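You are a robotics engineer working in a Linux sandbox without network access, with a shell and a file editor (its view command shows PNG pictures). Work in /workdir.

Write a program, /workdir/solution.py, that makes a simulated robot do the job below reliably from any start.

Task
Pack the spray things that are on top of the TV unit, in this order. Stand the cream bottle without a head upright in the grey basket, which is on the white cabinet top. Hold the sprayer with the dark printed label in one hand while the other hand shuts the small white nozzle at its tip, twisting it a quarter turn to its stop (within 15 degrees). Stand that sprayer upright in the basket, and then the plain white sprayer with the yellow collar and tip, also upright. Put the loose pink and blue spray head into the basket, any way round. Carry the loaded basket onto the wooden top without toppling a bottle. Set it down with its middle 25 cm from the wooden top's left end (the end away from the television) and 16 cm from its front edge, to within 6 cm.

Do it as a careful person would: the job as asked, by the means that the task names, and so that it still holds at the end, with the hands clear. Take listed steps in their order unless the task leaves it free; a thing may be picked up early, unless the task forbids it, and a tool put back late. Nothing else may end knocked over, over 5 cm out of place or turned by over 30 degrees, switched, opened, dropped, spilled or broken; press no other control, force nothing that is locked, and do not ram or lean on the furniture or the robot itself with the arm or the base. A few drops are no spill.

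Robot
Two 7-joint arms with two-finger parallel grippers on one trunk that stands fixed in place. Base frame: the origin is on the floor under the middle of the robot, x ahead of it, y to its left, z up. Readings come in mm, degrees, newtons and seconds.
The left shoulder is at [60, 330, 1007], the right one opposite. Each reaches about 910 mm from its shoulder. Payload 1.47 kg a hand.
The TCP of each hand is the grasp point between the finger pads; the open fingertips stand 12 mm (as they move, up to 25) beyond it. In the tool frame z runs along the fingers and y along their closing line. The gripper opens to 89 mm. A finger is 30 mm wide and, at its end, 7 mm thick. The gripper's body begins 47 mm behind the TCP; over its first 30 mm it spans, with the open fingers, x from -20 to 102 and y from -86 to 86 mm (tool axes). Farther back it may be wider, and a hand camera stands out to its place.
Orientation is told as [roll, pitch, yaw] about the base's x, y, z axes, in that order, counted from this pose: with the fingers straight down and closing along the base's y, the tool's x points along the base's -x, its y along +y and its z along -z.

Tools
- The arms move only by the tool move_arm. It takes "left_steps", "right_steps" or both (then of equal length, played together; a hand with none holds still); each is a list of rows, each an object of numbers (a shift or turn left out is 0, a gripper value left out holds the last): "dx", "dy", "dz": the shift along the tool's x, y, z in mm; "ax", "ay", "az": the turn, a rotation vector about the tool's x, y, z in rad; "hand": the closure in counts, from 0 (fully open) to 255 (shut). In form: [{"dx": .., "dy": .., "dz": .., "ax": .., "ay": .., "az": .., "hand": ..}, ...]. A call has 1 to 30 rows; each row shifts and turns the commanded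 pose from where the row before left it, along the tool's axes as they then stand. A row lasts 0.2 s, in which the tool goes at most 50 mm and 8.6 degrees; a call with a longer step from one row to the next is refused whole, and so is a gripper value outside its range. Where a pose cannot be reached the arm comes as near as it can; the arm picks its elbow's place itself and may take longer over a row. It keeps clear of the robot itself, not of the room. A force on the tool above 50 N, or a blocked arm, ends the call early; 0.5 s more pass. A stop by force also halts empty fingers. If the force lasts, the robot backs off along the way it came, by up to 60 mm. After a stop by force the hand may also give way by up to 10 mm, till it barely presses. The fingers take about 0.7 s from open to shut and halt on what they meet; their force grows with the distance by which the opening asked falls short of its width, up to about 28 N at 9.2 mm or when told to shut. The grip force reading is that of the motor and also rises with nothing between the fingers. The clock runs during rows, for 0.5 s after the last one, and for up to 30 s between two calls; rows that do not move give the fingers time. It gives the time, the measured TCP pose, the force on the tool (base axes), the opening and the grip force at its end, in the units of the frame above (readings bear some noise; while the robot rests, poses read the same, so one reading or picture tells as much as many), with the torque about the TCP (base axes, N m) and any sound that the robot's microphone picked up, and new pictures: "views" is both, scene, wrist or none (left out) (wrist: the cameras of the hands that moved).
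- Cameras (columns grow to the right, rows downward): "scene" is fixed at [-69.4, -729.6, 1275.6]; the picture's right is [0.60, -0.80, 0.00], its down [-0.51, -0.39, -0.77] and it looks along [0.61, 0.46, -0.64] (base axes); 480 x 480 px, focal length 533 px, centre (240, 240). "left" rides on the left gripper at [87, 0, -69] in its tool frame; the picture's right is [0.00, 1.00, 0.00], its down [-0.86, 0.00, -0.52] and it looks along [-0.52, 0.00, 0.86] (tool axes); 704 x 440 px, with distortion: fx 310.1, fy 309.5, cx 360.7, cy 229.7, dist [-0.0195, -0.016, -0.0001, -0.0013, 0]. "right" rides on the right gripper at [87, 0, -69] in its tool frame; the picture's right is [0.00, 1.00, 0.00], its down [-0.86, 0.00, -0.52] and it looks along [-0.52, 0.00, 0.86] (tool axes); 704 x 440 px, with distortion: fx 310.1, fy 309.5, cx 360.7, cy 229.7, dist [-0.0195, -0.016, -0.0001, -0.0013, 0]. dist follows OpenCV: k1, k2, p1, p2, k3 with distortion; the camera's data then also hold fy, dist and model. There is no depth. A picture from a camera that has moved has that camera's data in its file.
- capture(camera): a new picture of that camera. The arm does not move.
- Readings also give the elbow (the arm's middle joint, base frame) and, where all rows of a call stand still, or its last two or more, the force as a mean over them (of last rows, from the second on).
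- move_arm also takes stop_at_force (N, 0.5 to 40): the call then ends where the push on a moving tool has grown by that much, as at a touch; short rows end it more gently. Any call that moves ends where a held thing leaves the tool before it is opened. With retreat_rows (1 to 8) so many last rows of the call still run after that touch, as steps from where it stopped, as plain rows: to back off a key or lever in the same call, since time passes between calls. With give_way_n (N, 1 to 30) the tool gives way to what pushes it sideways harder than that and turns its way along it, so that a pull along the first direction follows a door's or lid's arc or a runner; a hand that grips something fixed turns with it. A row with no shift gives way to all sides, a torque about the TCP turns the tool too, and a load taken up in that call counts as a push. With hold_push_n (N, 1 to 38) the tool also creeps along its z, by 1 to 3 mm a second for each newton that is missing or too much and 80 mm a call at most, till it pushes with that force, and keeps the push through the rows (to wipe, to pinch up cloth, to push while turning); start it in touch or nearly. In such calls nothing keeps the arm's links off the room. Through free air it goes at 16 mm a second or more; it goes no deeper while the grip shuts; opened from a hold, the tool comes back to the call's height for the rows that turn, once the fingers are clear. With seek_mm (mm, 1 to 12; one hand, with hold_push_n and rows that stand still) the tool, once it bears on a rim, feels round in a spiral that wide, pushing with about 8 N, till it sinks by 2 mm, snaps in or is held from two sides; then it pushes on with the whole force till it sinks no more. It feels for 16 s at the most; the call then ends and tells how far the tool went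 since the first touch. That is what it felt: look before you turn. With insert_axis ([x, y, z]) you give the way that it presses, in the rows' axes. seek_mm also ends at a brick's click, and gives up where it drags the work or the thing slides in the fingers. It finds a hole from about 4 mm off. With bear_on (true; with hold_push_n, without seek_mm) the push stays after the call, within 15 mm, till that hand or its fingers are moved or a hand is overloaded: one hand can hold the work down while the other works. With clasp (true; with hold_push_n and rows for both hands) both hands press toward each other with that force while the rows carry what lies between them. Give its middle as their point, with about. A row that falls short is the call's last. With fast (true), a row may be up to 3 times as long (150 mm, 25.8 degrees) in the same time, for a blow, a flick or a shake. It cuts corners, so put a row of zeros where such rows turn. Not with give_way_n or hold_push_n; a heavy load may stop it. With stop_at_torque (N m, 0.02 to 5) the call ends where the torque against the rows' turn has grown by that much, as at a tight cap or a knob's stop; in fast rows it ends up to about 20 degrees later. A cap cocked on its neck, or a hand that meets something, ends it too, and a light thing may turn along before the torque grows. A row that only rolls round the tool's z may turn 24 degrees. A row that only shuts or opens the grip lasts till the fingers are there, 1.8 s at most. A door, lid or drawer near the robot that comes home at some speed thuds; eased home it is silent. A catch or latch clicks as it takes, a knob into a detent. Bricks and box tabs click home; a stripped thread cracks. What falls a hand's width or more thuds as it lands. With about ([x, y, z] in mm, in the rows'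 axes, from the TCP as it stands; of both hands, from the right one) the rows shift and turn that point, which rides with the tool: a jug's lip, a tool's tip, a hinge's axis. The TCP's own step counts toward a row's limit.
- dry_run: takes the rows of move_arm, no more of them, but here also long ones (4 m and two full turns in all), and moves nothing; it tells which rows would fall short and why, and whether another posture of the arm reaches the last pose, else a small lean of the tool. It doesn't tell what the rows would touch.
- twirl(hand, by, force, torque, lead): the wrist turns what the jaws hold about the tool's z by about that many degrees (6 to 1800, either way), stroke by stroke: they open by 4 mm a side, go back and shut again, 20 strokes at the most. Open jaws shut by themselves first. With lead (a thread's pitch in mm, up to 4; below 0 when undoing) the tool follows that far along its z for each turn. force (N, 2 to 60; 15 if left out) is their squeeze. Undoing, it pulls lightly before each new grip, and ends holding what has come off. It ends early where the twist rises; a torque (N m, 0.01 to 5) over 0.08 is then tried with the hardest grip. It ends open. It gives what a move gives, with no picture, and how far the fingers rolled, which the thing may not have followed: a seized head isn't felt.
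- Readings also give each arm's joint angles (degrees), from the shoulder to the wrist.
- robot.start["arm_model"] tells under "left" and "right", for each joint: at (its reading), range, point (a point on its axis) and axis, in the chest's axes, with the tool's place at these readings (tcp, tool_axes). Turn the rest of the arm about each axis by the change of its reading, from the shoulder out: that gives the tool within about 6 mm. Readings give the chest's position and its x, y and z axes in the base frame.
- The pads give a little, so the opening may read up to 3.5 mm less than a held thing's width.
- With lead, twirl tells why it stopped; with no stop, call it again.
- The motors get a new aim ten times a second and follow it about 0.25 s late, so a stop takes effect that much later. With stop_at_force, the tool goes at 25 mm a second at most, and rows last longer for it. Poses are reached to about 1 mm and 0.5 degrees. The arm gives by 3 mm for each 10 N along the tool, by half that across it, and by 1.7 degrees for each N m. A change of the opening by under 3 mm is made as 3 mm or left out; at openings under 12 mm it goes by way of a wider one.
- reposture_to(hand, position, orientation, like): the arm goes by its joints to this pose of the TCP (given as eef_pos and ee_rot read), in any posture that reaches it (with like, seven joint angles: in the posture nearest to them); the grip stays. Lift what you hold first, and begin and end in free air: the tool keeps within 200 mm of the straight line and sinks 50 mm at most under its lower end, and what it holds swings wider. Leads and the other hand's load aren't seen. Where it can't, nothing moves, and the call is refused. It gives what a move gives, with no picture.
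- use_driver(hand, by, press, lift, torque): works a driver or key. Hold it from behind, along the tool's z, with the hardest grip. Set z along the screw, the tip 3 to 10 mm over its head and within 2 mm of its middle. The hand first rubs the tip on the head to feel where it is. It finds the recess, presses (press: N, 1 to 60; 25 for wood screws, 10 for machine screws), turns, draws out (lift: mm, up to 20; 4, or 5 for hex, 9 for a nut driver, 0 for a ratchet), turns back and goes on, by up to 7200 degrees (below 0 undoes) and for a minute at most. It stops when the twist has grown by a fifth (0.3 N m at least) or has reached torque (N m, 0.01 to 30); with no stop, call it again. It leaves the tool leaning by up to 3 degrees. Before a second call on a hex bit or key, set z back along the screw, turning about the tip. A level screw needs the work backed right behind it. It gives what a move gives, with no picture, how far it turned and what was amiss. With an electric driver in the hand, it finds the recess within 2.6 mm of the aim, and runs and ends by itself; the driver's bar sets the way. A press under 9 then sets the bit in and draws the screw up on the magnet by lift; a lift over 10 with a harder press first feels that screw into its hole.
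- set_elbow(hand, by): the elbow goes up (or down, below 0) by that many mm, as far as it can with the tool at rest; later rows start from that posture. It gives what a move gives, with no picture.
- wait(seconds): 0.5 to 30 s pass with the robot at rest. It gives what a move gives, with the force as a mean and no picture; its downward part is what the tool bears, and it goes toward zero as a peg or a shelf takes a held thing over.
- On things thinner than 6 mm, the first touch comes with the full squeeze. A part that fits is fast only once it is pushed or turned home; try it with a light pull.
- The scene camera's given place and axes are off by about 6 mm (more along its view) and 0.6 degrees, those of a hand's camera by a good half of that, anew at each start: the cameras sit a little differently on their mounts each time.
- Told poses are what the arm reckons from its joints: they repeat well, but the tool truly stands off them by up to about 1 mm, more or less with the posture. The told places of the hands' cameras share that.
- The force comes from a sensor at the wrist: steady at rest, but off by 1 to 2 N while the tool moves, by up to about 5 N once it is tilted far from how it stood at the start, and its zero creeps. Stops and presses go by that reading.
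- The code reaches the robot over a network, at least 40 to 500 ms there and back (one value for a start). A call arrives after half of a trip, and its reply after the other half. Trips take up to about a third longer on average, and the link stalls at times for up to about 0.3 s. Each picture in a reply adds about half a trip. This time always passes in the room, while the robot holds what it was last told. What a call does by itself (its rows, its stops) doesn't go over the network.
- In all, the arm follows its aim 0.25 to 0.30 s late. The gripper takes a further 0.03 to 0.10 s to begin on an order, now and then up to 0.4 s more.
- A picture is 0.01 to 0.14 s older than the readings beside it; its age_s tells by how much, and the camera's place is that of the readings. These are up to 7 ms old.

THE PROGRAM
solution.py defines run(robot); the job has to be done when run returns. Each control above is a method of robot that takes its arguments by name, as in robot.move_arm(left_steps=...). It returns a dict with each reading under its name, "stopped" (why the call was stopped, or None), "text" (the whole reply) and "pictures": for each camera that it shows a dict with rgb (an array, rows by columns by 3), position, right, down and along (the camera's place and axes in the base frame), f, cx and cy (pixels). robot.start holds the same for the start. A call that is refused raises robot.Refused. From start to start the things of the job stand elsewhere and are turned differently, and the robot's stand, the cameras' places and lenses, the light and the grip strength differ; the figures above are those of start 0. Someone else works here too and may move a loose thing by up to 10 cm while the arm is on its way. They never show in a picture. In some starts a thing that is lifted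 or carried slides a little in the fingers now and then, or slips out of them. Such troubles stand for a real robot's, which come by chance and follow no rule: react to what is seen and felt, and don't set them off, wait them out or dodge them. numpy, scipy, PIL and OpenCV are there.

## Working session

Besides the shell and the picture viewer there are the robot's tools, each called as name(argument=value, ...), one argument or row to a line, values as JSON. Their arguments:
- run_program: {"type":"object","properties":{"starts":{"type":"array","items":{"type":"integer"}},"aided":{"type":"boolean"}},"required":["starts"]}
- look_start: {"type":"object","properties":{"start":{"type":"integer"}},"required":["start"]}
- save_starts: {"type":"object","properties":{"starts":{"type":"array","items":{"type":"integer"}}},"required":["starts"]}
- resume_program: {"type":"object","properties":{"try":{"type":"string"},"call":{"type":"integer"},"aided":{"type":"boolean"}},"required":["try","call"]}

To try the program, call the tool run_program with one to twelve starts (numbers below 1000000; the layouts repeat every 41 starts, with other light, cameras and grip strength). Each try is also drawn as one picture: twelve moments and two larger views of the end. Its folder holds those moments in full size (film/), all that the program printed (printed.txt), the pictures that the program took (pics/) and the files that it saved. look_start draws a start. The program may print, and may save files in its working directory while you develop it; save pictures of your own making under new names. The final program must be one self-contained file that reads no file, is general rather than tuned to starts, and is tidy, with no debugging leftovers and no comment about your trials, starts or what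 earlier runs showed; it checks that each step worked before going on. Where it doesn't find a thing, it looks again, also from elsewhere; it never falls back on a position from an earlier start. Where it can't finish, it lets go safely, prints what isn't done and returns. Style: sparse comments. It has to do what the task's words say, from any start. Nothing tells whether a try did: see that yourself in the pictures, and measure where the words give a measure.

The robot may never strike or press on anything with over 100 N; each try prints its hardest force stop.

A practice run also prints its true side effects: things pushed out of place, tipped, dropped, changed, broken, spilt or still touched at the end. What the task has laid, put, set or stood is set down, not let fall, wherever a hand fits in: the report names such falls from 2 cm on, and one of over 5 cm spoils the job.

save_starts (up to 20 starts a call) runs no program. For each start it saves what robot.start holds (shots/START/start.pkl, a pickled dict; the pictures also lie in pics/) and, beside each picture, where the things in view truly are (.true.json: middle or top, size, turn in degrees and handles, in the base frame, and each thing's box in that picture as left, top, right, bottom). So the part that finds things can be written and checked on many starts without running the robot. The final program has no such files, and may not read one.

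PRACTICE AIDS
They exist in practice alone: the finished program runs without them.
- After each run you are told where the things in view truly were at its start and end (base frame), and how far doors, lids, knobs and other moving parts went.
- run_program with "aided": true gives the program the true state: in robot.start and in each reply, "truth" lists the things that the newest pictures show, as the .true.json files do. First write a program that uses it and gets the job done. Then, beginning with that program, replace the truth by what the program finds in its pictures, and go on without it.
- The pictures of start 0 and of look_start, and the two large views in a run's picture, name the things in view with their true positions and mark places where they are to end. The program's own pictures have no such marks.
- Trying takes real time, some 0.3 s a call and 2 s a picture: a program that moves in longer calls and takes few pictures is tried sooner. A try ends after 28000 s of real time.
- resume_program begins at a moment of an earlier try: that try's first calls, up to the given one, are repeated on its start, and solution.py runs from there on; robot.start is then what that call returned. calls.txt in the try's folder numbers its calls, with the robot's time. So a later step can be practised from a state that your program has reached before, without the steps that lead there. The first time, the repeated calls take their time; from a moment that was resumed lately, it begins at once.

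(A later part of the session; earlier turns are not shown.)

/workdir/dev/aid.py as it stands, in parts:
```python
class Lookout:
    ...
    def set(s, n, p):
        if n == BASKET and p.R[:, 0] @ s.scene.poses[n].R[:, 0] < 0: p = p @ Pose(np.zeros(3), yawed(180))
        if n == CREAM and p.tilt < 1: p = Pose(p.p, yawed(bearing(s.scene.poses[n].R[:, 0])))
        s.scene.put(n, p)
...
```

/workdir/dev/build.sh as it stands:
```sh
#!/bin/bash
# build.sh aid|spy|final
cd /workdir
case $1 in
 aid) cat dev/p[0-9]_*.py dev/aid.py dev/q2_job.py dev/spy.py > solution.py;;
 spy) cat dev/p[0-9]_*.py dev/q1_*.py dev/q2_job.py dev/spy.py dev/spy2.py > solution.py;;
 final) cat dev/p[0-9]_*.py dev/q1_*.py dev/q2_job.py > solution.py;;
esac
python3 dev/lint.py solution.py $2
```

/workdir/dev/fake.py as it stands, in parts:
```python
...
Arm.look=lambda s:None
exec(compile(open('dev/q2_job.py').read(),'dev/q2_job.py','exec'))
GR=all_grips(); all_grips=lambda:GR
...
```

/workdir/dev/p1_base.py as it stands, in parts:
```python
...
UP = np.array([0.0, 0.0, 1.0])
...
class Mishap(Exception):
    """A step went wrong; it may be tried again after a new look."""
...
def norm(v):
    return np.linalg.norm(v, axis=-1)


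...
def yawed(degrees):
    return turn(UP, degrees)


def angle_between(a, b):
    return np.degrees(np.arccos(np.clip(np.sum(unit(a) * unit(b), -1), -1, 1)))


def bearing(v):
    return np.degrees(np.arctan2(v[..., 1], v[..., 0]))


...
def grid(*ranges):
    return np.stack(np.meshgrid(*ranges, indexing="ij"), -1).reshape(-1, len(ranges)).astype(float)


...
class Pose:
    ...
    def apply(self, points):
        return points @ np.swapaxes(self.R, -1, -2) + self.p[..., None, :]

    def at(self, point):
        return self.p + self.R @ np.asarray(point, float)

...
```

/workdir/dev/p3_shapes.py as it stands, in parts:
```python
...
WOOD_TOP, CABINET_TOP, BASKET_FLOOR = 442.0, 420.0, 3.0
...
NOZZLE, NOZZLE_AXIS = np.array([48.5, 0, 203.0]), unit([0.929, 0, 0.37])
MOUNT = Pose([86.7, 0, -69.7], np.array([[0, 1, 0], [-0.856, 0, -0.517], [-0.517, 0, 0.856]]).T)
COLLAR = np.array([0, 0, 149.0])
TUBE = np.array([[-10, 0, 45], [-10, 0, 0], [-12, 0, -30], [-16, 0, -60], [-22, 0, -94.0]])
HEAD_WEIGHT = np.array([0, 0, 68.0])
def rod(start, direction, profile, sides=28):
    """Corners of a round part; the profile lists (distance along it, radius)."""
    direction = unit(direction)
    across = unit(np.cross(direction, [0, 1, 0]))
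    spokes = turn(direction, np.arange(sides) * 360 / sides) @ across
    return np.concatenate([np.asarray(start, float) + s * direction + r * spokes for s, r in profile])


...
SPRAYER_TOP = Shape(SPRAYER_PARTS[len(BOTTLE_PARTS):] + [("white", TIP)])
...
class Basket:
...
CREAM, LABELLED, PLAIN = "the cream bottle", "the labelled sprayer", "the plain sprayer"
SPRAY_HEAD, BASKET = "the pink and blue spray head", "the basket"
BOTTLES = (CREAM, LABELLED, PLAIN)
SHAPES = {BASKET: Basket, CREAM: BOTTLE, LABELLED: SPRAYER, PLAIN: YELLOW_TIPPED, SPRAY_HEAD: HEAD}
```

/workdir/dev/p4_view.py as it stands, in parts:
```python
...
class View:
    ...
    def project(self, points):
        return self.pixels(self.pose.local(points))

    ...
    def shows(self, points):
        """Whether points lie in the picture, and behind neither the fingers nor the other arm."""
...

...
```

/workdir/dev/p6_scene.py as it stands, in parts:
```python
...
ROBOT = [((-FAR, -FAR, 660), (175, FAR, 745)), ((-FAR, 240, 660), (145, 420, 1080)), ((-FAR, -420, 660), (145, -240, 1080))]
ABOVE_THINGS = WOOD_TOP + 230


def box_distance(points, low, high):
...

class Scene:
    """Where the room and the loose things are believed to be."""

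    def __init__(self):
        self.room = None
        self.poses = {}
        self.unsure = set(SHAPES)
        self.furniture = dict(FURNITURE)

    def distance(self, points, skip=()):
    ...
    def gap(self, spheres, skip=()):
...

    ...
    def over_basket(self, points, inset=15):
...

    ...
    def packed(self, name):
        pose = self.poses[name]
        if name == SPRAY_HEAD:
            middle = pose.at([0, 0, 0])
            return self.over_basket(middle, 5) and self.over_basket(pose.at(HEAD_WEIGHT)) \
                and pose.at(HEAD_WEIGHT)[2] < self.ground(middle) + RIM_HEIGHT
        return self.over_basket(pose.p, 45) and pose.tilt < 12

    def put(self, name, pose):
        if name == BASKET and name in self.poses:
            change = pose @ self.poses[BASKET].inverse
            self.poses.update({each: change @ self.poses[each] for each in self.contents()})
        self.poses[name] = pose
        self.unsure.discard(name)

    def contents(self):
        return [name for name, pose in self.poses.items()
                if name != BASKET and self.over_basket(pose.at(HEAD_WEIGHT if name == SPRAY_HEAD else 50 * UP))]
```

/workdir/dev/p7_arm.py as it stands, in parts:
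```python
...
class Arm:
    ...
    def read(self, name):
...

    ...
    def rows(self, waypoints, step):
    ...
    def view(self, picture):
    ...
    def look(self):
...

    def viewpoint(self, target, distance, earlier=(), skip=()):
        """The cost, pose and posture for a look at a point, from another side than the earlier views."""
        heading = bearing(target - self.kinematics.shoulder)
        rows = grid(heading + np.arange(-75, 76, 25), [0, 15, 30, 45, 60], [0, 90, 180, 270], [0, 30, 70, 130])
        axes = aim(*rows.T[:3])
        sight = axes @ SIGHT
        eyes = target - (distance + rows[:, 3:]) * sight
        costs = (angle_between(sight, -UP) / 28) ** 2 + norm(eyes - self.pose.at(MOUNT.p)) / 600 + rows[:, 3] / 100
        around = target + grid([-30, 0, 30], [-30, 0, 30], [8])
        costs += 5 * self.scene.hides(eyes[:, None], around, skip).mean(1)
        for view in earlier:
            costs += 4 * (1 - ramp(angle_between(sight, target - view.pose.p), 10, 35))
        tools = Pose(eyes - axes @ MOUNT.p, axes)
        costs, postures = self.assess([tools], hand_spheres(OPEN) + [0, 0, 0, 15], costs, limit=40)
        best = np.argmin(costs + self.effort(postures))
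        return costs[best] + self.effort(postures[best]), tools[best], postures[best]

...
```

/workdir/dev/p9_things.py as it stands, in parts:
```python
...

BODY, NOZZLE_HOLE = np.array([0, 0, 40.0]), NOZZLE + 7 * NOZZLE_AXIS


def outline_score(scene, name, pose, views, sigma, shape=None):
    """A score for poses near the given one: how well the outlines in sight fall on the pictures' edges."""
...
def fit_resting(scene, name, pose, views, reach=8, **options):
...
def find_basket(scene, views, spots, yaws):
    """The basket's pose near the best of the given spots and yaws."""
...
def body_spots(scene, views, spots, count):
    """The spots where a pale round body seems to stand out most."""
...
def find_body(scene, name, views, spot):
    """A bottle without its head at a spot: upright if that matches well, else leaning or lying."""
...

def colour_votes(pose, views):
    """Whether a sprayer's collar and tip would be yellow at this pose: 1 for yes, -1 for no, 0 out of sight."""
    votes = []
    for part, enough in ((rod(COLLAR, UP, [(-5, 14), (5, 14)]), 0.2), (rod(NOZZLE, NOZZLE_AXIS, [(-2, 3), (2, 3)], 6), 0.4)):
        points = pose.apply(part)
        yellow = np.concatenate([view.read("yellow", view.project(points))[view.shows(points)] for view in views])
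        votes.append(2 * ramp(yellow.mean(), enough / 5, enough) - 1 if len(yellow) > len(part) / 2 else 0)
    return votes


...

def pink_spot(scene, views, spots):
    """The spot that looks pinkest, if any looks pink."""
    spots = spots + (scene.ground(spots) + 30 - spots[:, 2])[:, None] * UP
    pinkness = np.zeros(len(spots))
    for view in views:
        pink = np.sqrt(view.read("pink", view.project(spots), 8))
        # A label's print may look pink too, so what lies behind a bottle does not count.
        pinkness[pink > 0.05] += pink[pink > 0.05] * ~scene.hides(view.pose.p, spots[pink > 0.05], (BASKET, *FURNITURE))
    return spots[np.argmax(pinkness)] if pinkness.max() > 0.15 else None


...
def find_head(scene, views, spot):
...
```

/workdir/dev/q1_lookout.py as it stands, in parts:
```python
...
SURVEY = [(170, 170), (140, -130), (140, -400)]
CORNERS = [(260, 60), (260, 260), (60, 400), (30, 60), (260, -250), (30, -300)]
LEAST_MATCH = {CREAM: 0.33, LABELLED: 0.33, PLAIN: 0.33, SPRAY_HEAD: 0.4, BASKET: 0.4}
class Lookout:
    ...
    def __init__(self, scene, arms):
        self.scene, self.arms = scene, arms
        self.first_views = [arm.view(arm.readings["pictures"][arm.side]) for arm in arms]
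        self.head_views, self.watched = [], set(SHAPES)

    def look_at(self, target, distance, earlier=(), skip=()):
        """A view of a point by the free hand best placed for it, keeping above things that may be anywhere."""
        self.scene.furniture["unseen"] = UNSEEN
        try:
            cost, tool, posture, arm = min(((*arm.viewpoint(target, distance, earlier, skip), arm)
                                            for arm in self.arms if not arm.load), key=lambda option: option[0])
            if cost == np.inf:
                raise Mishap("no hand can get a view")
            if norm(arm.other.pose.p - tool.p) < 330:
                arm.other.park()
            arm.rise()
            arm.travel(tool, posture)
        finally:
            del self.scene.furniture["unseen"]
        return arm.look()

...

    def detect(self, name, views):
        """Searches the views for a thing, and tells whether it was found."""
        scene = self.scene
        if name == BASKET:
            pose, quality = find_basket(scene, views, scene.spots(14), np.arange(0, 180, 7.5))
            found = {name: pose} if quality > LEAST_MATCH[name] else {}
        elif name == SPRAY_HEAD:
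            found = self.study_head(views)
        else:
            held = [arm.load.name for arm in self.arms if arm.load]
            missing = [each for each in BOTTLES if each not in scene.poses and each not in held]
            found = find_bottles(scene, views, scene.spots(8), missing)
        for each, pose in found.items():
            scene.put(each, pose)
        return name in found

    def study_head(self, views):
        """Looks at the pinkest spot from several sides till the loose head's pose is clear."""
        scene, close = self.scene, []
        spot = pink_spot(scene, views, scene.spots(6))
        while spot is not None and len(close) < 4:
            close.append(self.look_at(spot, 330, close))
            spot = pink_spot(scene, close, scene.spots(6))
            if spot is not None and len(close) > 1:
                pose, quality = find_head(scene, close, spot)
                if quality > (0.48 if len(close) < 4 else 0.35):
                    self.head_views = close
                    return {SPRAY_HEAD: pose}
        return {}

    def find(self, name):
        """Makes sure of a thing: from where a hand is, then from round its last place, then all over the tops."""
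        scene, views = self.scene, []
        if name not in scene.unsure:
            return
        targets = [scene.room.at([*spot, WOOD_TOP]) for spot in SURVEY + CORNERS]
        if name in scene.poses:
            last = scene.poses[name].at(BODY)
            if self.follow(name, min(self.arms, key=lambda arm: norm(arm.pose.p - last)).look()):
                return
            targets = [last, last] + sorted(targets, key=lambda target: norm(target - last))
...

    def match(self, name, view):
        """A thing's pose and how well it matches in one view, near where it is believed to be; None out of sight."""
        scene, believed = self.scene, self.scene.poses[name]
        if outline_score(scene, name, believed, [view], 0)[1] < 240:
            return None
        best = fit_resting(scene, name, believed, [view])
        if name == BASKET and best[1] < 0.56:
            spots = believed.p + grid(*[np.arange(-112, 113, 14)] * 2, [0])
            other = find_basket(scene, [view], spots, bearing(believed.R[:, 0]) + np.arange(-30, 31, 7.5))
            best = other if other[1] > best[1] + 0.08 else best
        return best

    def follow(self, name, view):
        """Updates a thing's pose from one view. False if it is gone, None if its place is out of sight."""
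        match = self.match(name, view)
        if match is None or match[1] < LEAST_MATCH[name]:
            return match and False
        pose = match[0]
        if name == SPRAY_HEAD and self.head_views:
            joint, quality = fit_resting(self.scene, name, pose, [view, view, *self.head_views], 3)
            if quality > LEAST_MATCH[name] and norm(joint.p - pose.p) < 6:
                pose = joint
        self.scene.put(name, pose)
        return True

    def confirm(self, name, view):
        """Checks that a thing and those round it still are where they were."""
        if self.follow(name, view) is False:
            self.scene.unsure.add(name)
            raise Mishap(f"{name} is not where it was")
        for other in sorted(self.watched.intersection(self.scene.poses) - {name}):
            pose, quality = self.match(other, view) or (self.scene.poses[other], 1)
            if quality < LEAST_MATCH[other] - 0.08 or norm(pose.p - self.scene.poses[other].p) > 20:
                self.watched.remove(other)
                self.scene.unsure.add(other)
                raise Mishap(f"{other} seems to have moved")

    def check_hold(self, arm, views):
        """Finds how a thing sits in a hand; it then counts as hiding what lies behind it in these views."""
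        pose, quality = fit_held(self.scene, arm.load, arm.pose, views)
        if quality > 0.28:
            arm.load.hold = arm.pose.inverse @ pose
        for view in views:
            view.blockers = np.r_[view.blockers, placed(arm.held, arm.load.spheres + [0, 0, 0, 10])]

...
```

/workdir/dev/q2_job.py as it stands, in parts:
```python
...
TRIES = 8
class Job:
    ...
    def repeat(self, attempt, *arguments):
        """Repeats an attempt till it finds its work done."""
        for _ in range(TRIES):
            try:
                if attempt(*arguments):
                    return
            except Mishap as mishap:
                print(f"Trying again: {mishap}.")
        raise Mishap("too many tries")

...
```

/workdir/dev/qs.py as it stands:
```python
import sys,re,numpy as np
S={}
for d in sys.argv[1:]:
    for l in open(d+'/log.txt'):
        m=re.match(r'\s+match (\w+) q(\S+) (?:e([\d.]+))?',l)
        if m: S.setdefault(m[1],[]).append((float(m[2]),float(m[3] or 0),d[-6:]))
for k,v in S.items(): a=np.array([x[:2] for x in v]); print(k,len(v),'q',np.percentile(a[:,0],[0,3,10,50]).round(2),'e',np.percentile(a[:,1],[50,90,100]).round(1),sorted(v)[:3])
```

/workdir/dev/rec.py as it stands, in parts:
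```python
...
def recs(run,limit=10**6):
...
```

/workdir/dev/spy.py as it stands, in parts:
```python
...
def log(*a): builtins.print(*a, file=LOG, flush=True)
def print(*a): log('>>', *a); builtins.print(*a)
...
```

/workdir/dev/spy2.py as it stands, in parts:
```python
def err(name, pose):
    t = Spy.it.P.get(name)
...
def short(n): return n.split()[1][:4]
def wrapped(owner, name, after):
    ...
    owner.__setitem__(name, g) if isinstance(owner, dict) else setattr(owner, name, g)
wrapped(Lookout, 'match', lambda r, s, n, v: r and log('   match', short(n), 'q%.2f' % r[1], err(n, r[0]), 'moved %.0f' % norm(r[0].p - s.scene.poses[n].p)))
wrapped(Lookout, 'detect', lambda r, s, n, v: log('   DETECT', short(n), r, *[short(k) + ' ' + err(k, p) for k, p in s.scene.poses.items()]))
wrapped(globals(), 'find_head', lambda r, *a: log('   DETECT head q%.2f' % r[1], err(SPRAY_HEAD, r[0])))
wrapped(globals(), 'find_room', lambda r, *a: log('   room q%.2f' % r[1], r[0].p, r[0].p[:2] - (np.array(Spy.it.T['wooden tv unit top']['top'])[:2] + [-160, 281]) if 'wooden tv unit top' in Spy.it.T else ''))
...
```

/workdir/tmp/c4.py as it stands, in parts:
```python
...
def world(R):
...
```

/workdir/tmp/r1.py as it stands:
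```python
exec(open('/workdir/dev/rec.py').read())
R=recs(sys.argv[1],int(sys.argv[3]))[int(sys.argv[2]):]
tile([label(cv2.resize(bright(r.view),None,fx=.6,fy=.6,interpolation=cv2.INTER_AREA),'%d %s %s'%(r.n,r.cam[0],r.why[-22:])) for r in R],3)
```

View /workdir/tmp/m.png

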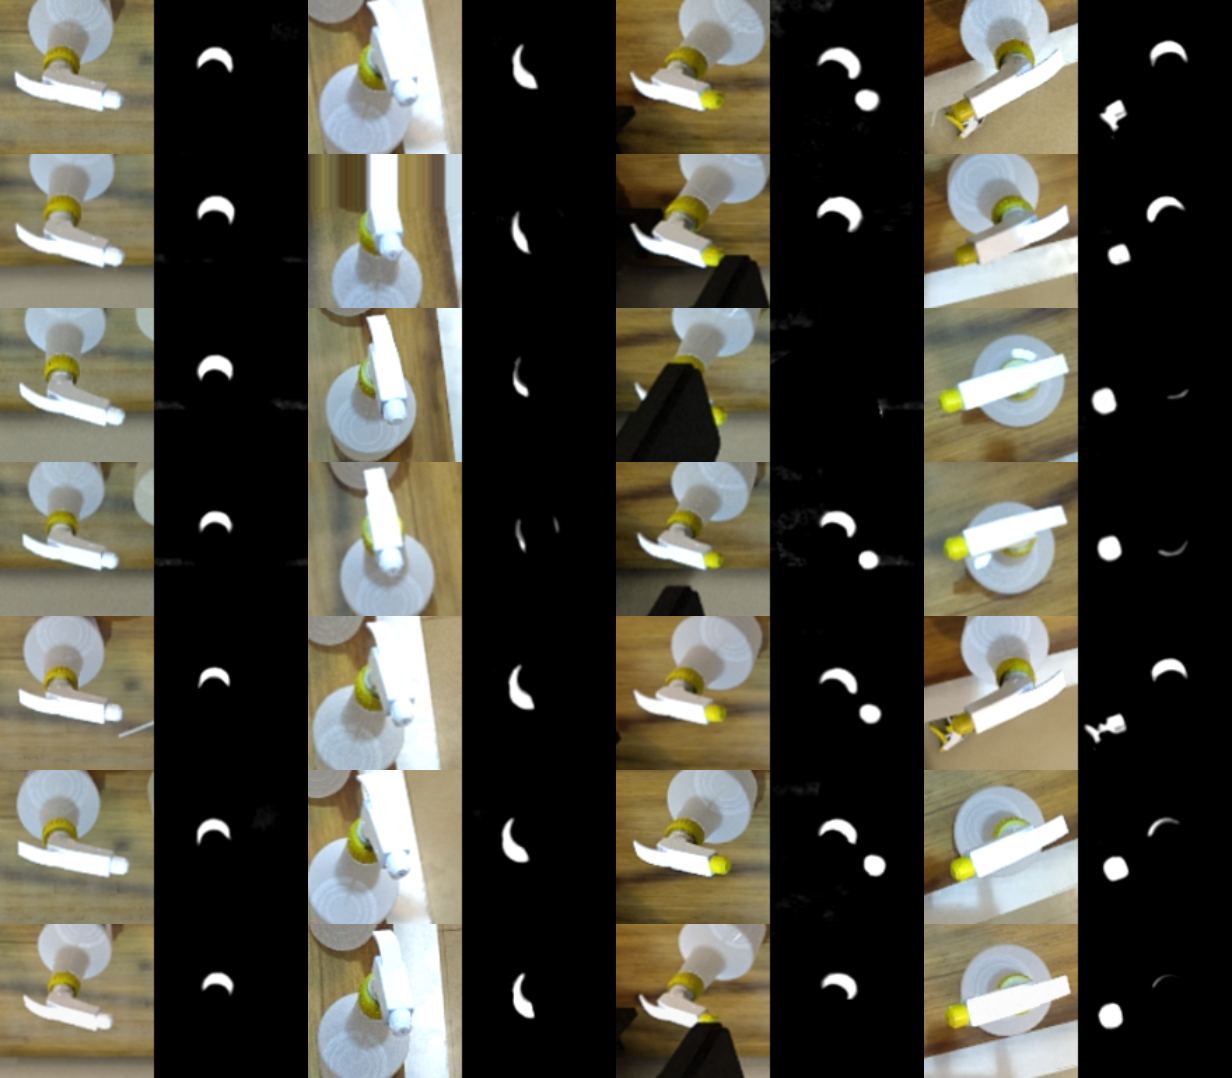

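```bash
cd /workdir && for s in 2 6 8; do echo == $s; grep -B7 -A7 ">> Trying" runs/013_start$s/log.txt | grep -vE "glide|grip" | sed -E 's/  */ /g' | cut -c1-110; done; python3 dev/qs.py runs/013_*; grep -h "match bask" runs/01[23]_*/log.txt | awk '{split($4,a,"/"); e=substr(a[1],2)+0; if (e>9) print}' | head -20
```

```text
== 2
33 t134 r pack/set_down/travel [504.9 151.3 697.8] F [-0.3 -0.5 -0.2] o 38.8 0.0 
34 look r pack/set_down/look
 hold crea q0.60 e4.7 change [4.7 1.8]
 match bask q0.64 e2.2/0 moved 4
 match pink q0.23 e23.5 t161/10 moved 23
>> Trying again: the pink and blue spray head seems to have moved.
35 look r pack/find_all/find/look
 match pink q0.25 e22.8 t160/11 moved 23
36 t138 r look_at/park/travel [ 389.6 -419.9 859.8] F [-0.6 -0.5 -0.5] o 38.8 7.0 
37 t141 l find/look_at/travel [563.3 41.6 797.1] F [ 0. -0.1 0.3] o 88.9 1.0 
38 look l find_all/find/look_at/look
39 t143 l study_head/look_at/travel [572. 14.4 704.7] F [-0.2 0. 0. ] o 88.9 1.0 
40 look l detect/study_head/look_at/look
== 6
98 t210 r pack/set_down/travel [457.6 155. 809.1] F [ 0.1 0.1 -0.4] o 4.4 1.0 
99 look r pack/set_down/look
 hold pink q0.50 e4.3 t171/0 change [7.7 8. ]
 match bask q0.39 e6.7/0 moved 8
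>> Trying again: the basket is not where it was.
100 look r pack/find_all/find/look
 match bask q0.35 e7.0/0 moved 8
101 t215 r look_at/park/travel [ 390.5 -419.2 859.7] F [ 0.2 -0.1 -0.5] o 4.4 0.0 
102 t218 l find/look_at/travel [479. 127.5 783.8] F [ 0.1 0.4 -0.1] o 31.9 2.0 
103 look l find_all/find/look_at/look
 DETECT bask True bask e7.0/1 crea e24.1 labe e10.0/0 plai e5.7/0
104 t222 l set_down/park/travel [390.3 420. 860.3] F [0. 0.1 0. ] o 31.9 1.0 
--
 match pink q0.44 e7.0 t175/2 moved 8
PLAN the basket right w 3.2 cost 3.3 heading 93 tilt 13 goal [ 605.1 -309. 442. ] tilt 0 sway 0
113 t241 r spy_close/close_on/travel [609. -30.7 696.2] F [0. 0.1 0.1] o 29.9 1.0 
114 look r move_basket/spy_close/close_on/look
 match bask q0.60 e3.8/0 moved 9
 match crea q0.70 e2.5 moved 21
>> Trying again: the cream bottle seems to have moved.
115 look r deliver/find_all/find/look
 match crea q0.70 e2.8 moved 21
PLAN the basket right w 3.2 cost 2.4 heading 95 tilt 13 goal [ 605.1 -309. 442. ] tilt 0 sway 0
117 look r move_basket/spy_close/close_on/look
 match bask q0.63 e4.0/0 moved 0
 match labe q0.53 e4.6/7 moved 7
== 8
98 t215 r pack/set_down/travel [385.4 115.7 824.3] F [0. 0. 0.1] o 4.5 0.0 
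99 look r pack/set_down/look
 hold pink q0.56 e1.6 t170/0 change [ 6.2 17.1]
 match bask q0.57 e3.3/0 moved 1
 match crea q0.62 e2.1 moved 4
 match labe q0.51 e19.6/21 moved 15
 match plai q0.64 e1.2/0 moved 1
>> Trying again: the place for the pink and blue spray head has changed.
100 t219 r pack/set_down/travel [384.9 118.6 822.1] F [-0.4 -0.3 0.1] o 4.5 3.0 
101 look r pack/set_down/look
 hold pink q0.56 e2.2 t179/1 change [1.1 0.8]
 match bask q0.58 e3.7/0 moved 1
 match crea q0.64 e1.7 moved 4
 match plai q0.63 e1.0/0 moved 1
crea 43 q [0.39 0.42 0.56 0.64] e [2.3 4.7 6.6] [(0.39, 3.2, 'start8'), (0.4, 3.2, 'start2'), (0.47, 1.0, 'start9')]
labe 47 q [0.42 0.44 0.51 0.61] e [ 2.2  6.7 19.6] [(0.42, 6.8, 'start6'), (0.43, 3.2, 'start9'), (0.45, 4.9, 'start2')]
bask 58 q [0.35 0.43 0.52 0.62] e [ 4.   6.2 22.9] [(0.35, 7.0, 'start6'), (0.39, 6.7, 'start6'), (0.44, 22.9, 'start6')]
pink 43 q [0.23 0.3  0.44 0.64] e [ 3.8 19.9 32. ] [(0.23, 23.5, 'start2'), (0.25, 22.8, 'start2'), (0.43, 4.6, 'start6')]
plai 39 q [0.37 0.44 0.54 0.68] e [2.6 5.9 9.4] [(0.37, 5.8, 'start5'), (0.44, 3.9, 'start2'), (0.47, 9.4, 'start9')]
   match bask q0.44 e22.9/0 moved 27
   match bask q0.55 e9.5/0 moved 5
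```

```bash
cd /workdir && cp -r dev tmp/dev_v1 && python3 - <<'EOF'
import re
def sub(path, old, new):
    s=open(path).read(); assert s.count(old)==1,(path,old,s.count(old)); open(path,'w').write(s.replace(old,new))
s=open('dev/p9_things.py').read()
a=s.index('def colour_votes'); b=s.index('def pink_spot')
s=s[:a]+'''def bottle_bodies(scene, name, views, count):
    """Poses of what may be bottles other than the known ones, the likeliest first."""
    spots = scene.spots(8)
    for known in scene.poses.keys() & BOTTLES:
        spots = spots[norm((spots - scene.poses[known].at(BODY))[:, :2]) > 70]
    bodies = [find_body(scene, name, views, spot) for spot in body_spots(scene, views, spots, count)]
    return [pose for pose, quality in sorted(bodies, key=lambda body: -body[1]) if quality > 0.24]


def identify(scene, name, views, body):
    """Which bottle two close views show, if they agree. Sprayers have a yellow collar, the plain one a yellow tip."""
    turns = body @ Pose(np.zeros(3), yawed(np.arange(0, 360, 7.5)))
    tops = np.array([outline_score(scene, name, pose, views, 1.5, SPRAYER_TOP)[0](pose) for pose in turns])
    tips = np.array([view.read("yellow", view.project(turns.at(NOZZLE)), 2) for view in views])
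    k = np.argmax(tops + 0.15 * tips.min(0))
    collar = body.apply(rod(COLLAR, UP, [(-5, 14), (5, 14)]))
    signs = sum(view.read("yellow", view.project(collar), 2).max() > 0.4 for view in views) + (tops[k] > 0.25)
    if signs < 2:
        return None if signs else CREAM, body
    if tips[:, k].min() > 0.35:
        return PLAIN, turns[k]
    white = np.roll(tips, 2 - k, 1)[:, :5].max() < 0.3 and all(view.shows(turns.at(NOZZLE))[k] for view in views)
    return LABELLED if white else None, turns[k]


'''+s[b:]
open('dev/p9_things.py','w').write(s)
sub('dev/p7_arm.py','def viewpoint(self, target, distance, earlier=(), skip=()):','def viewpoint(self, target, distance, earlier, skip, slant):')
sub('dev/p7_arm.py','''        costs = (angle_between(sight, -UP) / 28) ** 2 + norm(eyes - self.pose.at(MOUNT.p)) / 600 + rows[:, 3] / 100
''','''        costs = ((angle_between(sight, -UP) - slant) / 24) ** 2 + norm(eyes - self.pose.at(MOUNT.p)) / 600
        costs += rows[:, 3] / 100
''')
sub('dev/p6_scene.py','''        if name == BASKET and name in self.poses:
            change''','''        if name == BASKET and name in self.poses and shift(name, self.poses[name], pose) > SLACK:
            change''')
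sub('dev/p6_scene.py','''class Scene:
''','''def centre(name, pose):
    return pose.at(HEAD_WEIGHT if name == SPRAY_HEAD else BODY)


def shift(name, before, after):
    """How far a thing has moved; for the basket, its farthest corner."""
    if name == BASKET:
        return norm(before.apply(Basket.rim) - after.apply(Basket.rim)).max()
    return norm(centre(name, before) - centre(name, after))


class Scene:
''')
sub('dev/p6_scene.py','ABOVE_THINGS = WOOD_TOP + 230\n','ABOVE_THINGS = WOOD_TOP + 230\nSLACK = 16\n')
sub('dev/p6_scene.py','''        return [name for name, pose in self.poses.items()
                if name != BASKET and self.over_basket(pose.at(HEAD_WEIGHT if name == SPRAY_HEAD else 50 * UP))]''','''        return [name for name, pose in self.poses.items() if name != BASKET and self.over_basket(centre(name, pose))]''')
sub('dev/p9_things.py','BODY, NOZZLE_HOLE = np.array([0, 0, 40.0]), NOZZLE + 7 * NOZZLE_AXIS\n\n\n','')
sub('dev/p3_shapes.py','COLLAR = np.array([0, 0, 149.0])\n','BODY, COLLAR, NOZZLE_HOLE = 40 * UP, 149 * UP, NOZZLE + 7 * NOZZLE_AXIS\n')

s=open('dev/q1_lookout.py').read()
a=s.index('    def detect('); b=s.index('    def check_hold')
s=s[:a]+'''    def detect(self, name, views):
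        """Searches the views for a thing, looks closer at what may be it, and tells whether it was found."""
        if name == BASKET:
            pose, quality = find_basket(self.scene, views, self.scene.spots(14), np.arange(0, 180, 7.5))
            if quality > LEAST_MATCH[name]:
                self.record(name, pose, views[-2:])
        elif name == SPRAY_HEAD:
            self.study_head(views)
        else:
            for body in bottle_bodies(self.scene, name, views, len(self.missing_bottles()) + 2):
                if self.missing_bottles():
                    self.study_bottle(body)
        return name not in self.scene.unsure

    def record(self, name, pose, views):
        self.scene.put(name, pose)
        self.sightings[name] = views

    def missing_bottles(self):
        return [name for name in BOTTLES if name in self.scene.unsure and name not in self.scene.poses]

    def study_bottle(self, body):
        """Looks at what may be a bottle from several sides till it is clear which one it is."""
        scene, missing, close = self.scene, self.missing_bottles(), []
        while len(close) < 4:
            close.append(self.look_at(body.at(110 * UP), 350, close, slant=35))
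            if len(close) > 1:
                body, quality = find_body(scene, missing[0], close[-2:], body.at(BODY))
                if quality < 0.25:
                    return
                name, pose = identify(scene, missing[0], close[-2:], body)
                if name in missing:
                    pose, quality = fit_resting(scene, name, pose, close[-2:], 4, sigmas=(1.5, 0))
                    if quality > LEAST_MATCH[name] + 0.04 * (4 - len(close)):
                        return self.record(name, pose, close[-2:])
                elif name:
                    return

    def study_head(self, views):
        """Looks at the pinkest spot from several sides till the loose head's pose is clear."""
        scene, close = self.scene, []
        spot = pink_spot(scene, views, scene.spots(6))
        while spot is not None and len(close) < 4:
            close.append(self.look_at(spot, 330, close))
            spot = pink_spot(scene, close, scene.spots(6))
            if spot is not None and len(close) > 1:
                pose, quality = find_head(scene, close, spot)
                if quality > (0.48 if len(close) < 4 else 0.35):
                    return self.record(SPRAY_HEAD, pose, close)

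    def find(self, name):
        """Makes sure of a thing: from where a hand is, then from round its last place, then all over the tops."""
        scene, views = self.scene, []
        if name not in scene.unsure:
            return
        targets = [scene.room.at([*spot, WOOD_TOP]) for spot in SURVEY + CORNERS]
        if name in scene.poses:
            last = centre(name, scene.poses[name])
            if self.follow(name, min(self.arms, key=lambda arm: norm(arm.pose.p - last)).look()):
                return
            views.append(self.look_at(last, 430, skip=(name,)))
            if self.follow(name, views[0]):
                return
            if name != BASKET:
                del scene.poses[name]
            if self.detect(name, views):
                return
            targets = [last] + sorted(targets, key=lambda target: norm(target - last))
        for target in targets:
            views.append(self.look_at(target, 430, views[-1:], (name,)))
            if self.detect(name, views[-2:]):
                return
        if name in (LABELLED, PLAIN):
            # One sprayer may have been taken for the other, so both are sought anew.
            for twin in {LABELLED, PLAIN}.intersection(scene.poses).difference(scene.contents()):
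                del scene.poses[twin]
                scene.unsure.add(twin)
        raise Mishap(f"{name} is nowhere to be seen")

    def find_all(self):
        for name in SHAPES:
            if name != SPRAY_HEAD or name in self.scene.poses:
                self.find(name)

    def follow(self, name, view):
        """Refines a thing's pose with a new view. False if it has moved or is gone, None if out of sight."""
        scene, believed, earlier = self.scene, self.scene.poses[name], self.sightings[name]
        if outline_score(scene, name, believed, [view], 0)[1] < 240:
            return None
        pose, quality = fit_resting(scene, name, believed, [view])
        if name == BASKET and quality < 0.56:
            # A basket that was pushed along one of its sides still matches fairly well.
            spots = believed.p + grid(*[np.arange(-112, 113, 14)] * 2, [0])
            other = find_basket(scene, [view], spots, bearing(believed.R[:, 0]) + np.arange(-30, 31, 7.5))
            pose, quality = other if other[1] > quality + 0.08 else (pose, quality)
        if quality < LEAST_MATCH[name] or shift(name, believed, pose) > SLACK:
            return False
        if earlier:
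            joint, quality = fit_resting(scene, name, pose, [view, view, *earlier], 3, sigmas=(1.5, 0))
            if quality > LEAST_MATCH[name] and shift(name, joint, pose) < 7:
                pose = joint
        self.record(name, pose, earlier[:2] + [view])
        return True

    def confirm(self, name, view):
        """Checks that a thing and those round it still are where they were."""
        for each in [name] + sorted(self.watched.intersection(self.scene.poses) - {name}):
            if self.follow(each, view) is False:
                self.watched.discard(each)
                self.scene.unsure.add(each)
                raise Mishap(f"{each} seems to have moved")

'''+s[b:]
s=s.replace('self.head_views, self.watched = [], set(SHAPES)','self.sightings, self.watched = {name: [] for name in SHAPES}, set(SHAPES)')
s=s.replace('def look_at(self, target, distance, earlier=(), skip=()):','def look_at(self, target, distance, earlier=(), skip=(), slant=0):').replace('arm.viewpoint(target, distance, earlier, skip)','arm.viewpoint(target, distance, earlier, skip, slant)')
open('dev/q1_lookout.py','w').write(s)
sub('dev/q2_job.py','''        if name == SPRAY_HEAD:
            self.lookout.head_views = []
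''','')
EOF
grep -n "head_views" dev/*.py
```

```text
(no output)
```

```bash
cd /workdir && cat > tmp/ed.py <<'EOF'
def sub(path, old, new):
    path='/workdir/dev/'+path; s=open(path).read(); assert s.count(old)==1,(path,old,s.count(old)); open(path,'w').write(s.replace(old,new))
def between(path, a, b, new):
    path='/workdir/dev/'+path; s=open(path).read(); i=s.index(a); j=s.index(b,i+1) if b else len(s); open(path,'w').write(s[:i]+new+s[j:])
EOF
python3 - <<'EOF'
exec(open('/workdir/tmp/ed.py').read())
between('q1_lookout.py','    def follow(','    def check_hold','''    def match(self, name, view):
        """A thing's pose and how well it matches in one view, near where it is believed to be; None out of sight."""
        scene, believed = self.scene, self.scene.poses[name]
        if outline_score(scene, name, believed, [view], 0)[1] < 240:
            return None
        best = fit_resting(scene, name, believed, [view])
        if name == BASKET and best[1] < 0.56:
            # A basket that was pushed along one of its sides still matches fairly well.
            spots = believed.p + grid(*[np.arange(-112, 113, 14)] * 2, [0])
            other = find_basket(scene, [view], spots, bearing(believed.R[:, 0]) + np.arange(-30, 31, 7.5))
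            best = other if other[1] > best[1] + 0.08 else best
        return best

    def follow(self, name, view):
        """Refines a thing's pose with a new view. False if it has moved or is gone, None if it is out of sight."""
        scene, earlier, match = self.scene, self.scene.sightings[name], self.match(name, view)
        if match is None:
            return None
        pose, quality = match
        if quality < LEAST_MATCH[name] or shift(name, scene.poses[name], pose) > SLACK:
            return False
        if earlier:
            joint, quality = fit_resting(scene, name, pose, [view, view, *earlier], 3, sigmas=(1.5, 0))
            if quality > LEAST_MATCH[name] and shift(name, joint, pose) < 8:
                pose = joint
        scene.put(name, pose, [*earlier[:2], view])
        return True

    def confirm(self, name, view):
        """Checks that a thing and those round it still are where they were; a doubt once cleared up is let rest."""
        poses, moved = self.scene.poses, [name] if self.follow(name, view) is False else []
        for other in sorted(poses.keys() - {name}):
            pose, quality = self.match(other, view) or (poses[other], 1)
            if quality < LEAST_MATCH[other] - 0.08 or shift(other, poses[other], pose) > 1.5 * SLACK:
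                moved.append(other)
        moved = [each for each in moved if each not in self.doubts or shift(each, self.doubts[each], poses[each]) > SLACK]
        if moved:
            self.doubts.update({each: poses[each] for each in moved})
            self.scene.unsure.update(moved)
            raise Mishap(f"{' and '.join(moved)} may have moved")

''')
between('q1_lookout.py','    def record(','    def missing_bottles','')
s=open('/workdir/dev/q1_lookout.py').read().replace('self.record(name, pose, views[-2:])','self.scene.put(name, pose, views[-2:])').replace('self.record(','scene.put(')
s=s.replace('self.sightings, self.watched = {name: [] for name in SHAPES}, set(SHAPES)','self.doubts = {}')
open('/workdir/dev/q1_lookout.py','w').write(s)
between('p6_scene.py','    def put(','    def contents','''    def put(self, name, pose, sightings=()):
        if name == BASKET and name in self.poses and shift(name, self.poses[name], pose) > SLACK:
            for rider in self.contents():
                self.poses[rider], self.sightings[rider] = pose @ self.poses[BASKET].inverse @ self.poses[rider], ()
        self.poses[name], self.sightings[name] = pose, sightings
        self.unsure.discard(name)

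''')
sub('p6_scene.py','        self.poses = {}\n','        self.poses, self.sightings = {}, {}\n')
sub('q2_job.py','''        for _ in range(TRIES):
''','''        self.lookout.doubts.clear()
        for _ in range(TRIES):
''')
sub('spy2.py',"wrapped(globals(), 'find_head'","wrapped(globals(), 'identify', lambda r, sc, n, v, b: log('   DETECT id', r[0] and short(r[0]), err(r[0], r[1]) if r[0] else '', 'slants', [int(angle_between(x.pose.p - b.at(COLLAR), UP)) for x in v]))\nwrapped(globals(), 'find_body', lambda r, sc, n, v, s: len(v) == 2 and log('   body q%.2f t%d' % (r[1], r[0].tilt)))\nwrapped(globals(), 'find_head'")
sub('spy2.py',"'moved %.0f' % norm(r[0].p - s.scene.poses[n].p)","'moved %.0f' % shift(n, r[0], s.scene.poses[n])")
EOF
cat > tmp/c6.py <<'EOF'
exec(open('/workdir/tmp/c4.py').read().split("if __name__")[0])
# identify() on pairs of recorded views that show a bottle's top well
import collections; tally=collections.Counter()
for run in sys.argv[1:]:
    R=recs(run,9); sc,P=world(R)
    for n in BOTTLES:
        V=[r.view for r in R if not r.load and n in r.believed|P and r.view.shows(P[n].apply(rod(COLLAR,UP,[(-140,45),(60,60)],8))).all()]
        for a,b in list(itertools.combinations(V,2))[:3]:
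            if angle_between(a.pose.p-P[n].p,b.pose.p-P[n].p)<15: continue
            body,q=find_body(sc,n,[a,b],P[n].at(BODY)+[5,5,0]); t=time.time(); name,pose=identify(sc,n,[a,b],body)
            turns = body @ Pose(np.zeros(3), yawed(np.arange(0, 360, 7.5)))
            top=max(outline_score(sc, n, p, [a,b], 1.5, SPRAYER_TOP)[0](p) for p in turns)
            q2=fit_resting(sc,n,pose,[a,b],4,sigmas=(1.5,0))
            print(run[-7:],n[4:8],name and name[4:8],'body %.2f top %.2f final %.2f e%.0f/%.0f'%(q,top,q2[1],*q2[0].gap(P[n])),[int(angle_between(x.pose.p - P[n].at(COLLAR), UP)) for x in (a,b)],flush=True)
EOF
dev/build.sh spy && python3 tmp/c6.py 013_start3 013_start2 013_start5 012_start24 013_start9 2>&1 | tail -40
```

```text
_start3 crea crea body 0.73 top 0.06 final 0.73 e6/3 [29, 7]
_start3 crea crea body 0.50 top 0.07 final 0.50 e4/18 [29, 27]
_start3 labe labe body 0.45 top 0.44 final 0.59 e2/2 [31, 30]
_start2 labe labe body 0.63 top 0.49 final 0.73 e1/0 [38, 31]
_start5 crea crea body 0.54 top 0.08 final 0.54 e2/6 [39, 11]
_start5 crea crea body 0.39 top 0.09 final 0.40 e2/1 [39, 26]
_start5 crea crea body 0.43 top 0.14 final 0.43 e6/9 [39, 26]
_start5 labe labe body 0.48 top 0.36 final 0.62 e3/0 [42, 22]
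start24 crea crea body 0.59 top 0.07 final 0.59 e2/1 [33, 12]
start24 plai plai body 0.35 top 0.24 final 0.53 e2/1 [35, 25]
_start9 crea crea body 0.62 top 0.09 final 0.63 e3/1 [38, 32]
_start9 crea crea body 0.79 top 0.08 final 0.79 e1/2 [38, 10]
_start9 crea crea body 0.71 top 0.08 final 0.71 e3/4 [32, 10]
```

```bash
cd /workdir && sed -i 's/(tops\[k\] > 0.25)/(tops[k] > 0.2)/' dev/p9_things.py && dev/build.sh spy
```

```text
(no output)
```

run_program(
  starts=[3,7,10,11,12],
  aided=true,
)

```text
start 3: the simulator could not run this start; take another

start 7: the simulator could not run this start; take another

start 10: the simulator could not run this start; take another

start 11: the simulator could not run this start; take another

start 12: the simulator could not run this start; take another
```

```bash
cd /workdir && ls -d runs/01[3-9]* ; ls -la runs/014* 2>/dev/null | head; free -m; df -h /workdir /tmp | cat; mkdir -p tmp/imp && cd tmp/imp && time python3 -c "
import importlib.util as u
s=u.spec_from_file_location('s','/workdir/solution.py'); m=u.module_from_spec(s); import sys; sys.modules['s']=m; s.loader.exec_module(m); print('import ok', m.run)"; ps aux --sort=-%mem | head -5 | cut -c1-150
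```

```text
runs/013_start2
runs/013_start3
runs/013_start5
runs/013_start6
runs/013_start8
runs/013_start9
runs/014_start10
runs/014_start11
runs/014_start12
runs/014_start3
runs/014_start7
runs/014_start10:
total 164
drwxr-xr-x  4 agent agent   4096 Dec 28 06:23 .
drwxr-xr-x 31 agent agent   4096 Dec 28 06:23 ..
drwxr-xr-x  2 agent agent   4096 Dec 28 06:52 .link
-rw-r--r--  1 agent agent   3710 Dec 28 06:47 log.txt
-rw-r--r--  1 agent agent  42162 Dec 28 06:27 obs.pkl
drwxr-xr-x  2 agent agent   4096 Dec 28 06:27 pics
-rw-r--r--  1 agent agent      0 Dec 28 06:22 printed.txt
-rw-r--r--  1 agent agent 102032 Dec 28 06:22 solution.py
               total        used        free      shared  buff/cache   available
Mem:            3984         303        3765          13          78        3681
Swap:              0           0           0
Filesystem      Size  Used Avail Use% Mounted on
/dev/vda        252G  2.0G   80G   3% /
/dev/vda        252G  2.0G   80G   3% /
import ok <function run at 0x7f774e329080>
USER       PID %CPU %MEM    VSZ   RSS TTY      STAT START   TIME COMMAND
root         1  0.3  0.3  65760 13508 ?        S<Ll 03:00   0:49 /process_api --firecracker-init --addr 0.0.0.0:2024 --max-ws-buffer-size 32768 --bloc
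agent     4714  0.0  0.1   7112  4240 ?        R    06:52   0:00 ps aux --sort=-%mem
agent     4716  0.0  0.0   7696  3424 ?        S    06:52   0:00 cut -c1-150
real	0m1.705s
user	0m1.735s
sys	0m0.376s
```

```bash
cd /workdir && for s in 3 7 10 11 12; do d=runs/014_start$s; echo == $s $(wc -l < $d/log.txt) $(stat -c %y $d/log.txt $d/obs.pkl | cut -c12-19) $(ls $d/pics | wc -l); tail -4 $d/log.txt | cut -c1-140; cat $d/printed.txt | tail -3; done; dmesg 2>/dev/null | tail -5
```

```text
== 3 58 06:41:30 06:28:39 34
34 t98 r pack/set_down/travel [620.2  -5.2 698.2] F [ 1.1 -1.4 -0.1] o 38.6 1.0  
35 look r pack/set_down/look
   hold crea q0.66 e8.4 t6 change [7.7 6.2]
   match bask q0.56 e1.0/0 moved 3
== 7 64 06:52:22 06:39:24 36
36 t96 l pack/pick/glide [ 452.3 -197.6  698.1] F [ 0.   0.2 -0.5] o 38.8   
37 t128 l pack/set_down/travel [609.2  54.6 698.1] F [-0.3  0.1 -0.4] o 38.8 0.0  
38 look l pack/set_down/look
   hold crea q0.65 e3.5 change [4.5 0.1]
== 10 64 06:47:00 06:27:47 34
36 t98 l spy_close/close_on/glide [ 597.7 -130.7  575. ] F [ 1.8  1.  -0.5] o 66.1   
37 t101 l spy_close/close_on/grip [ 598.3 -131.5  575.2] F [ 1.5  0.9 -0.5] o 38.3   
38 t114 l pack/pick/glide [ 598.4 -130.7  698. ] F [ 2.   0.9 -1.1] o 38.3   
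39 t146 l pack/set_down/travel [579.2 122.6 698.1] F [ 1.8  0.4 -0.2] o 38.3 1.0  
== 11 55 06:52:22 06:31:38 34
35 look r pick/spy_close/close_on/look
   match crea q0.75 e1.4 moved 2
   match bask q0.62 e2.9/0 moved 5
   match labe q0.62 e1.9/0 moved 1
== 12 55 06:43:54 06:43:53 36
   match pink q0.69 e8.3 t174/0 moved 6
   match plai q0.57 e8.0/0 moved 8
33 t129 l spy_close/close_on/glide [ 514.9 -128.   636.6] F [-0.3  0.   0.3] o 66.0   
34 look l pick/spy_close/close_on/look
```

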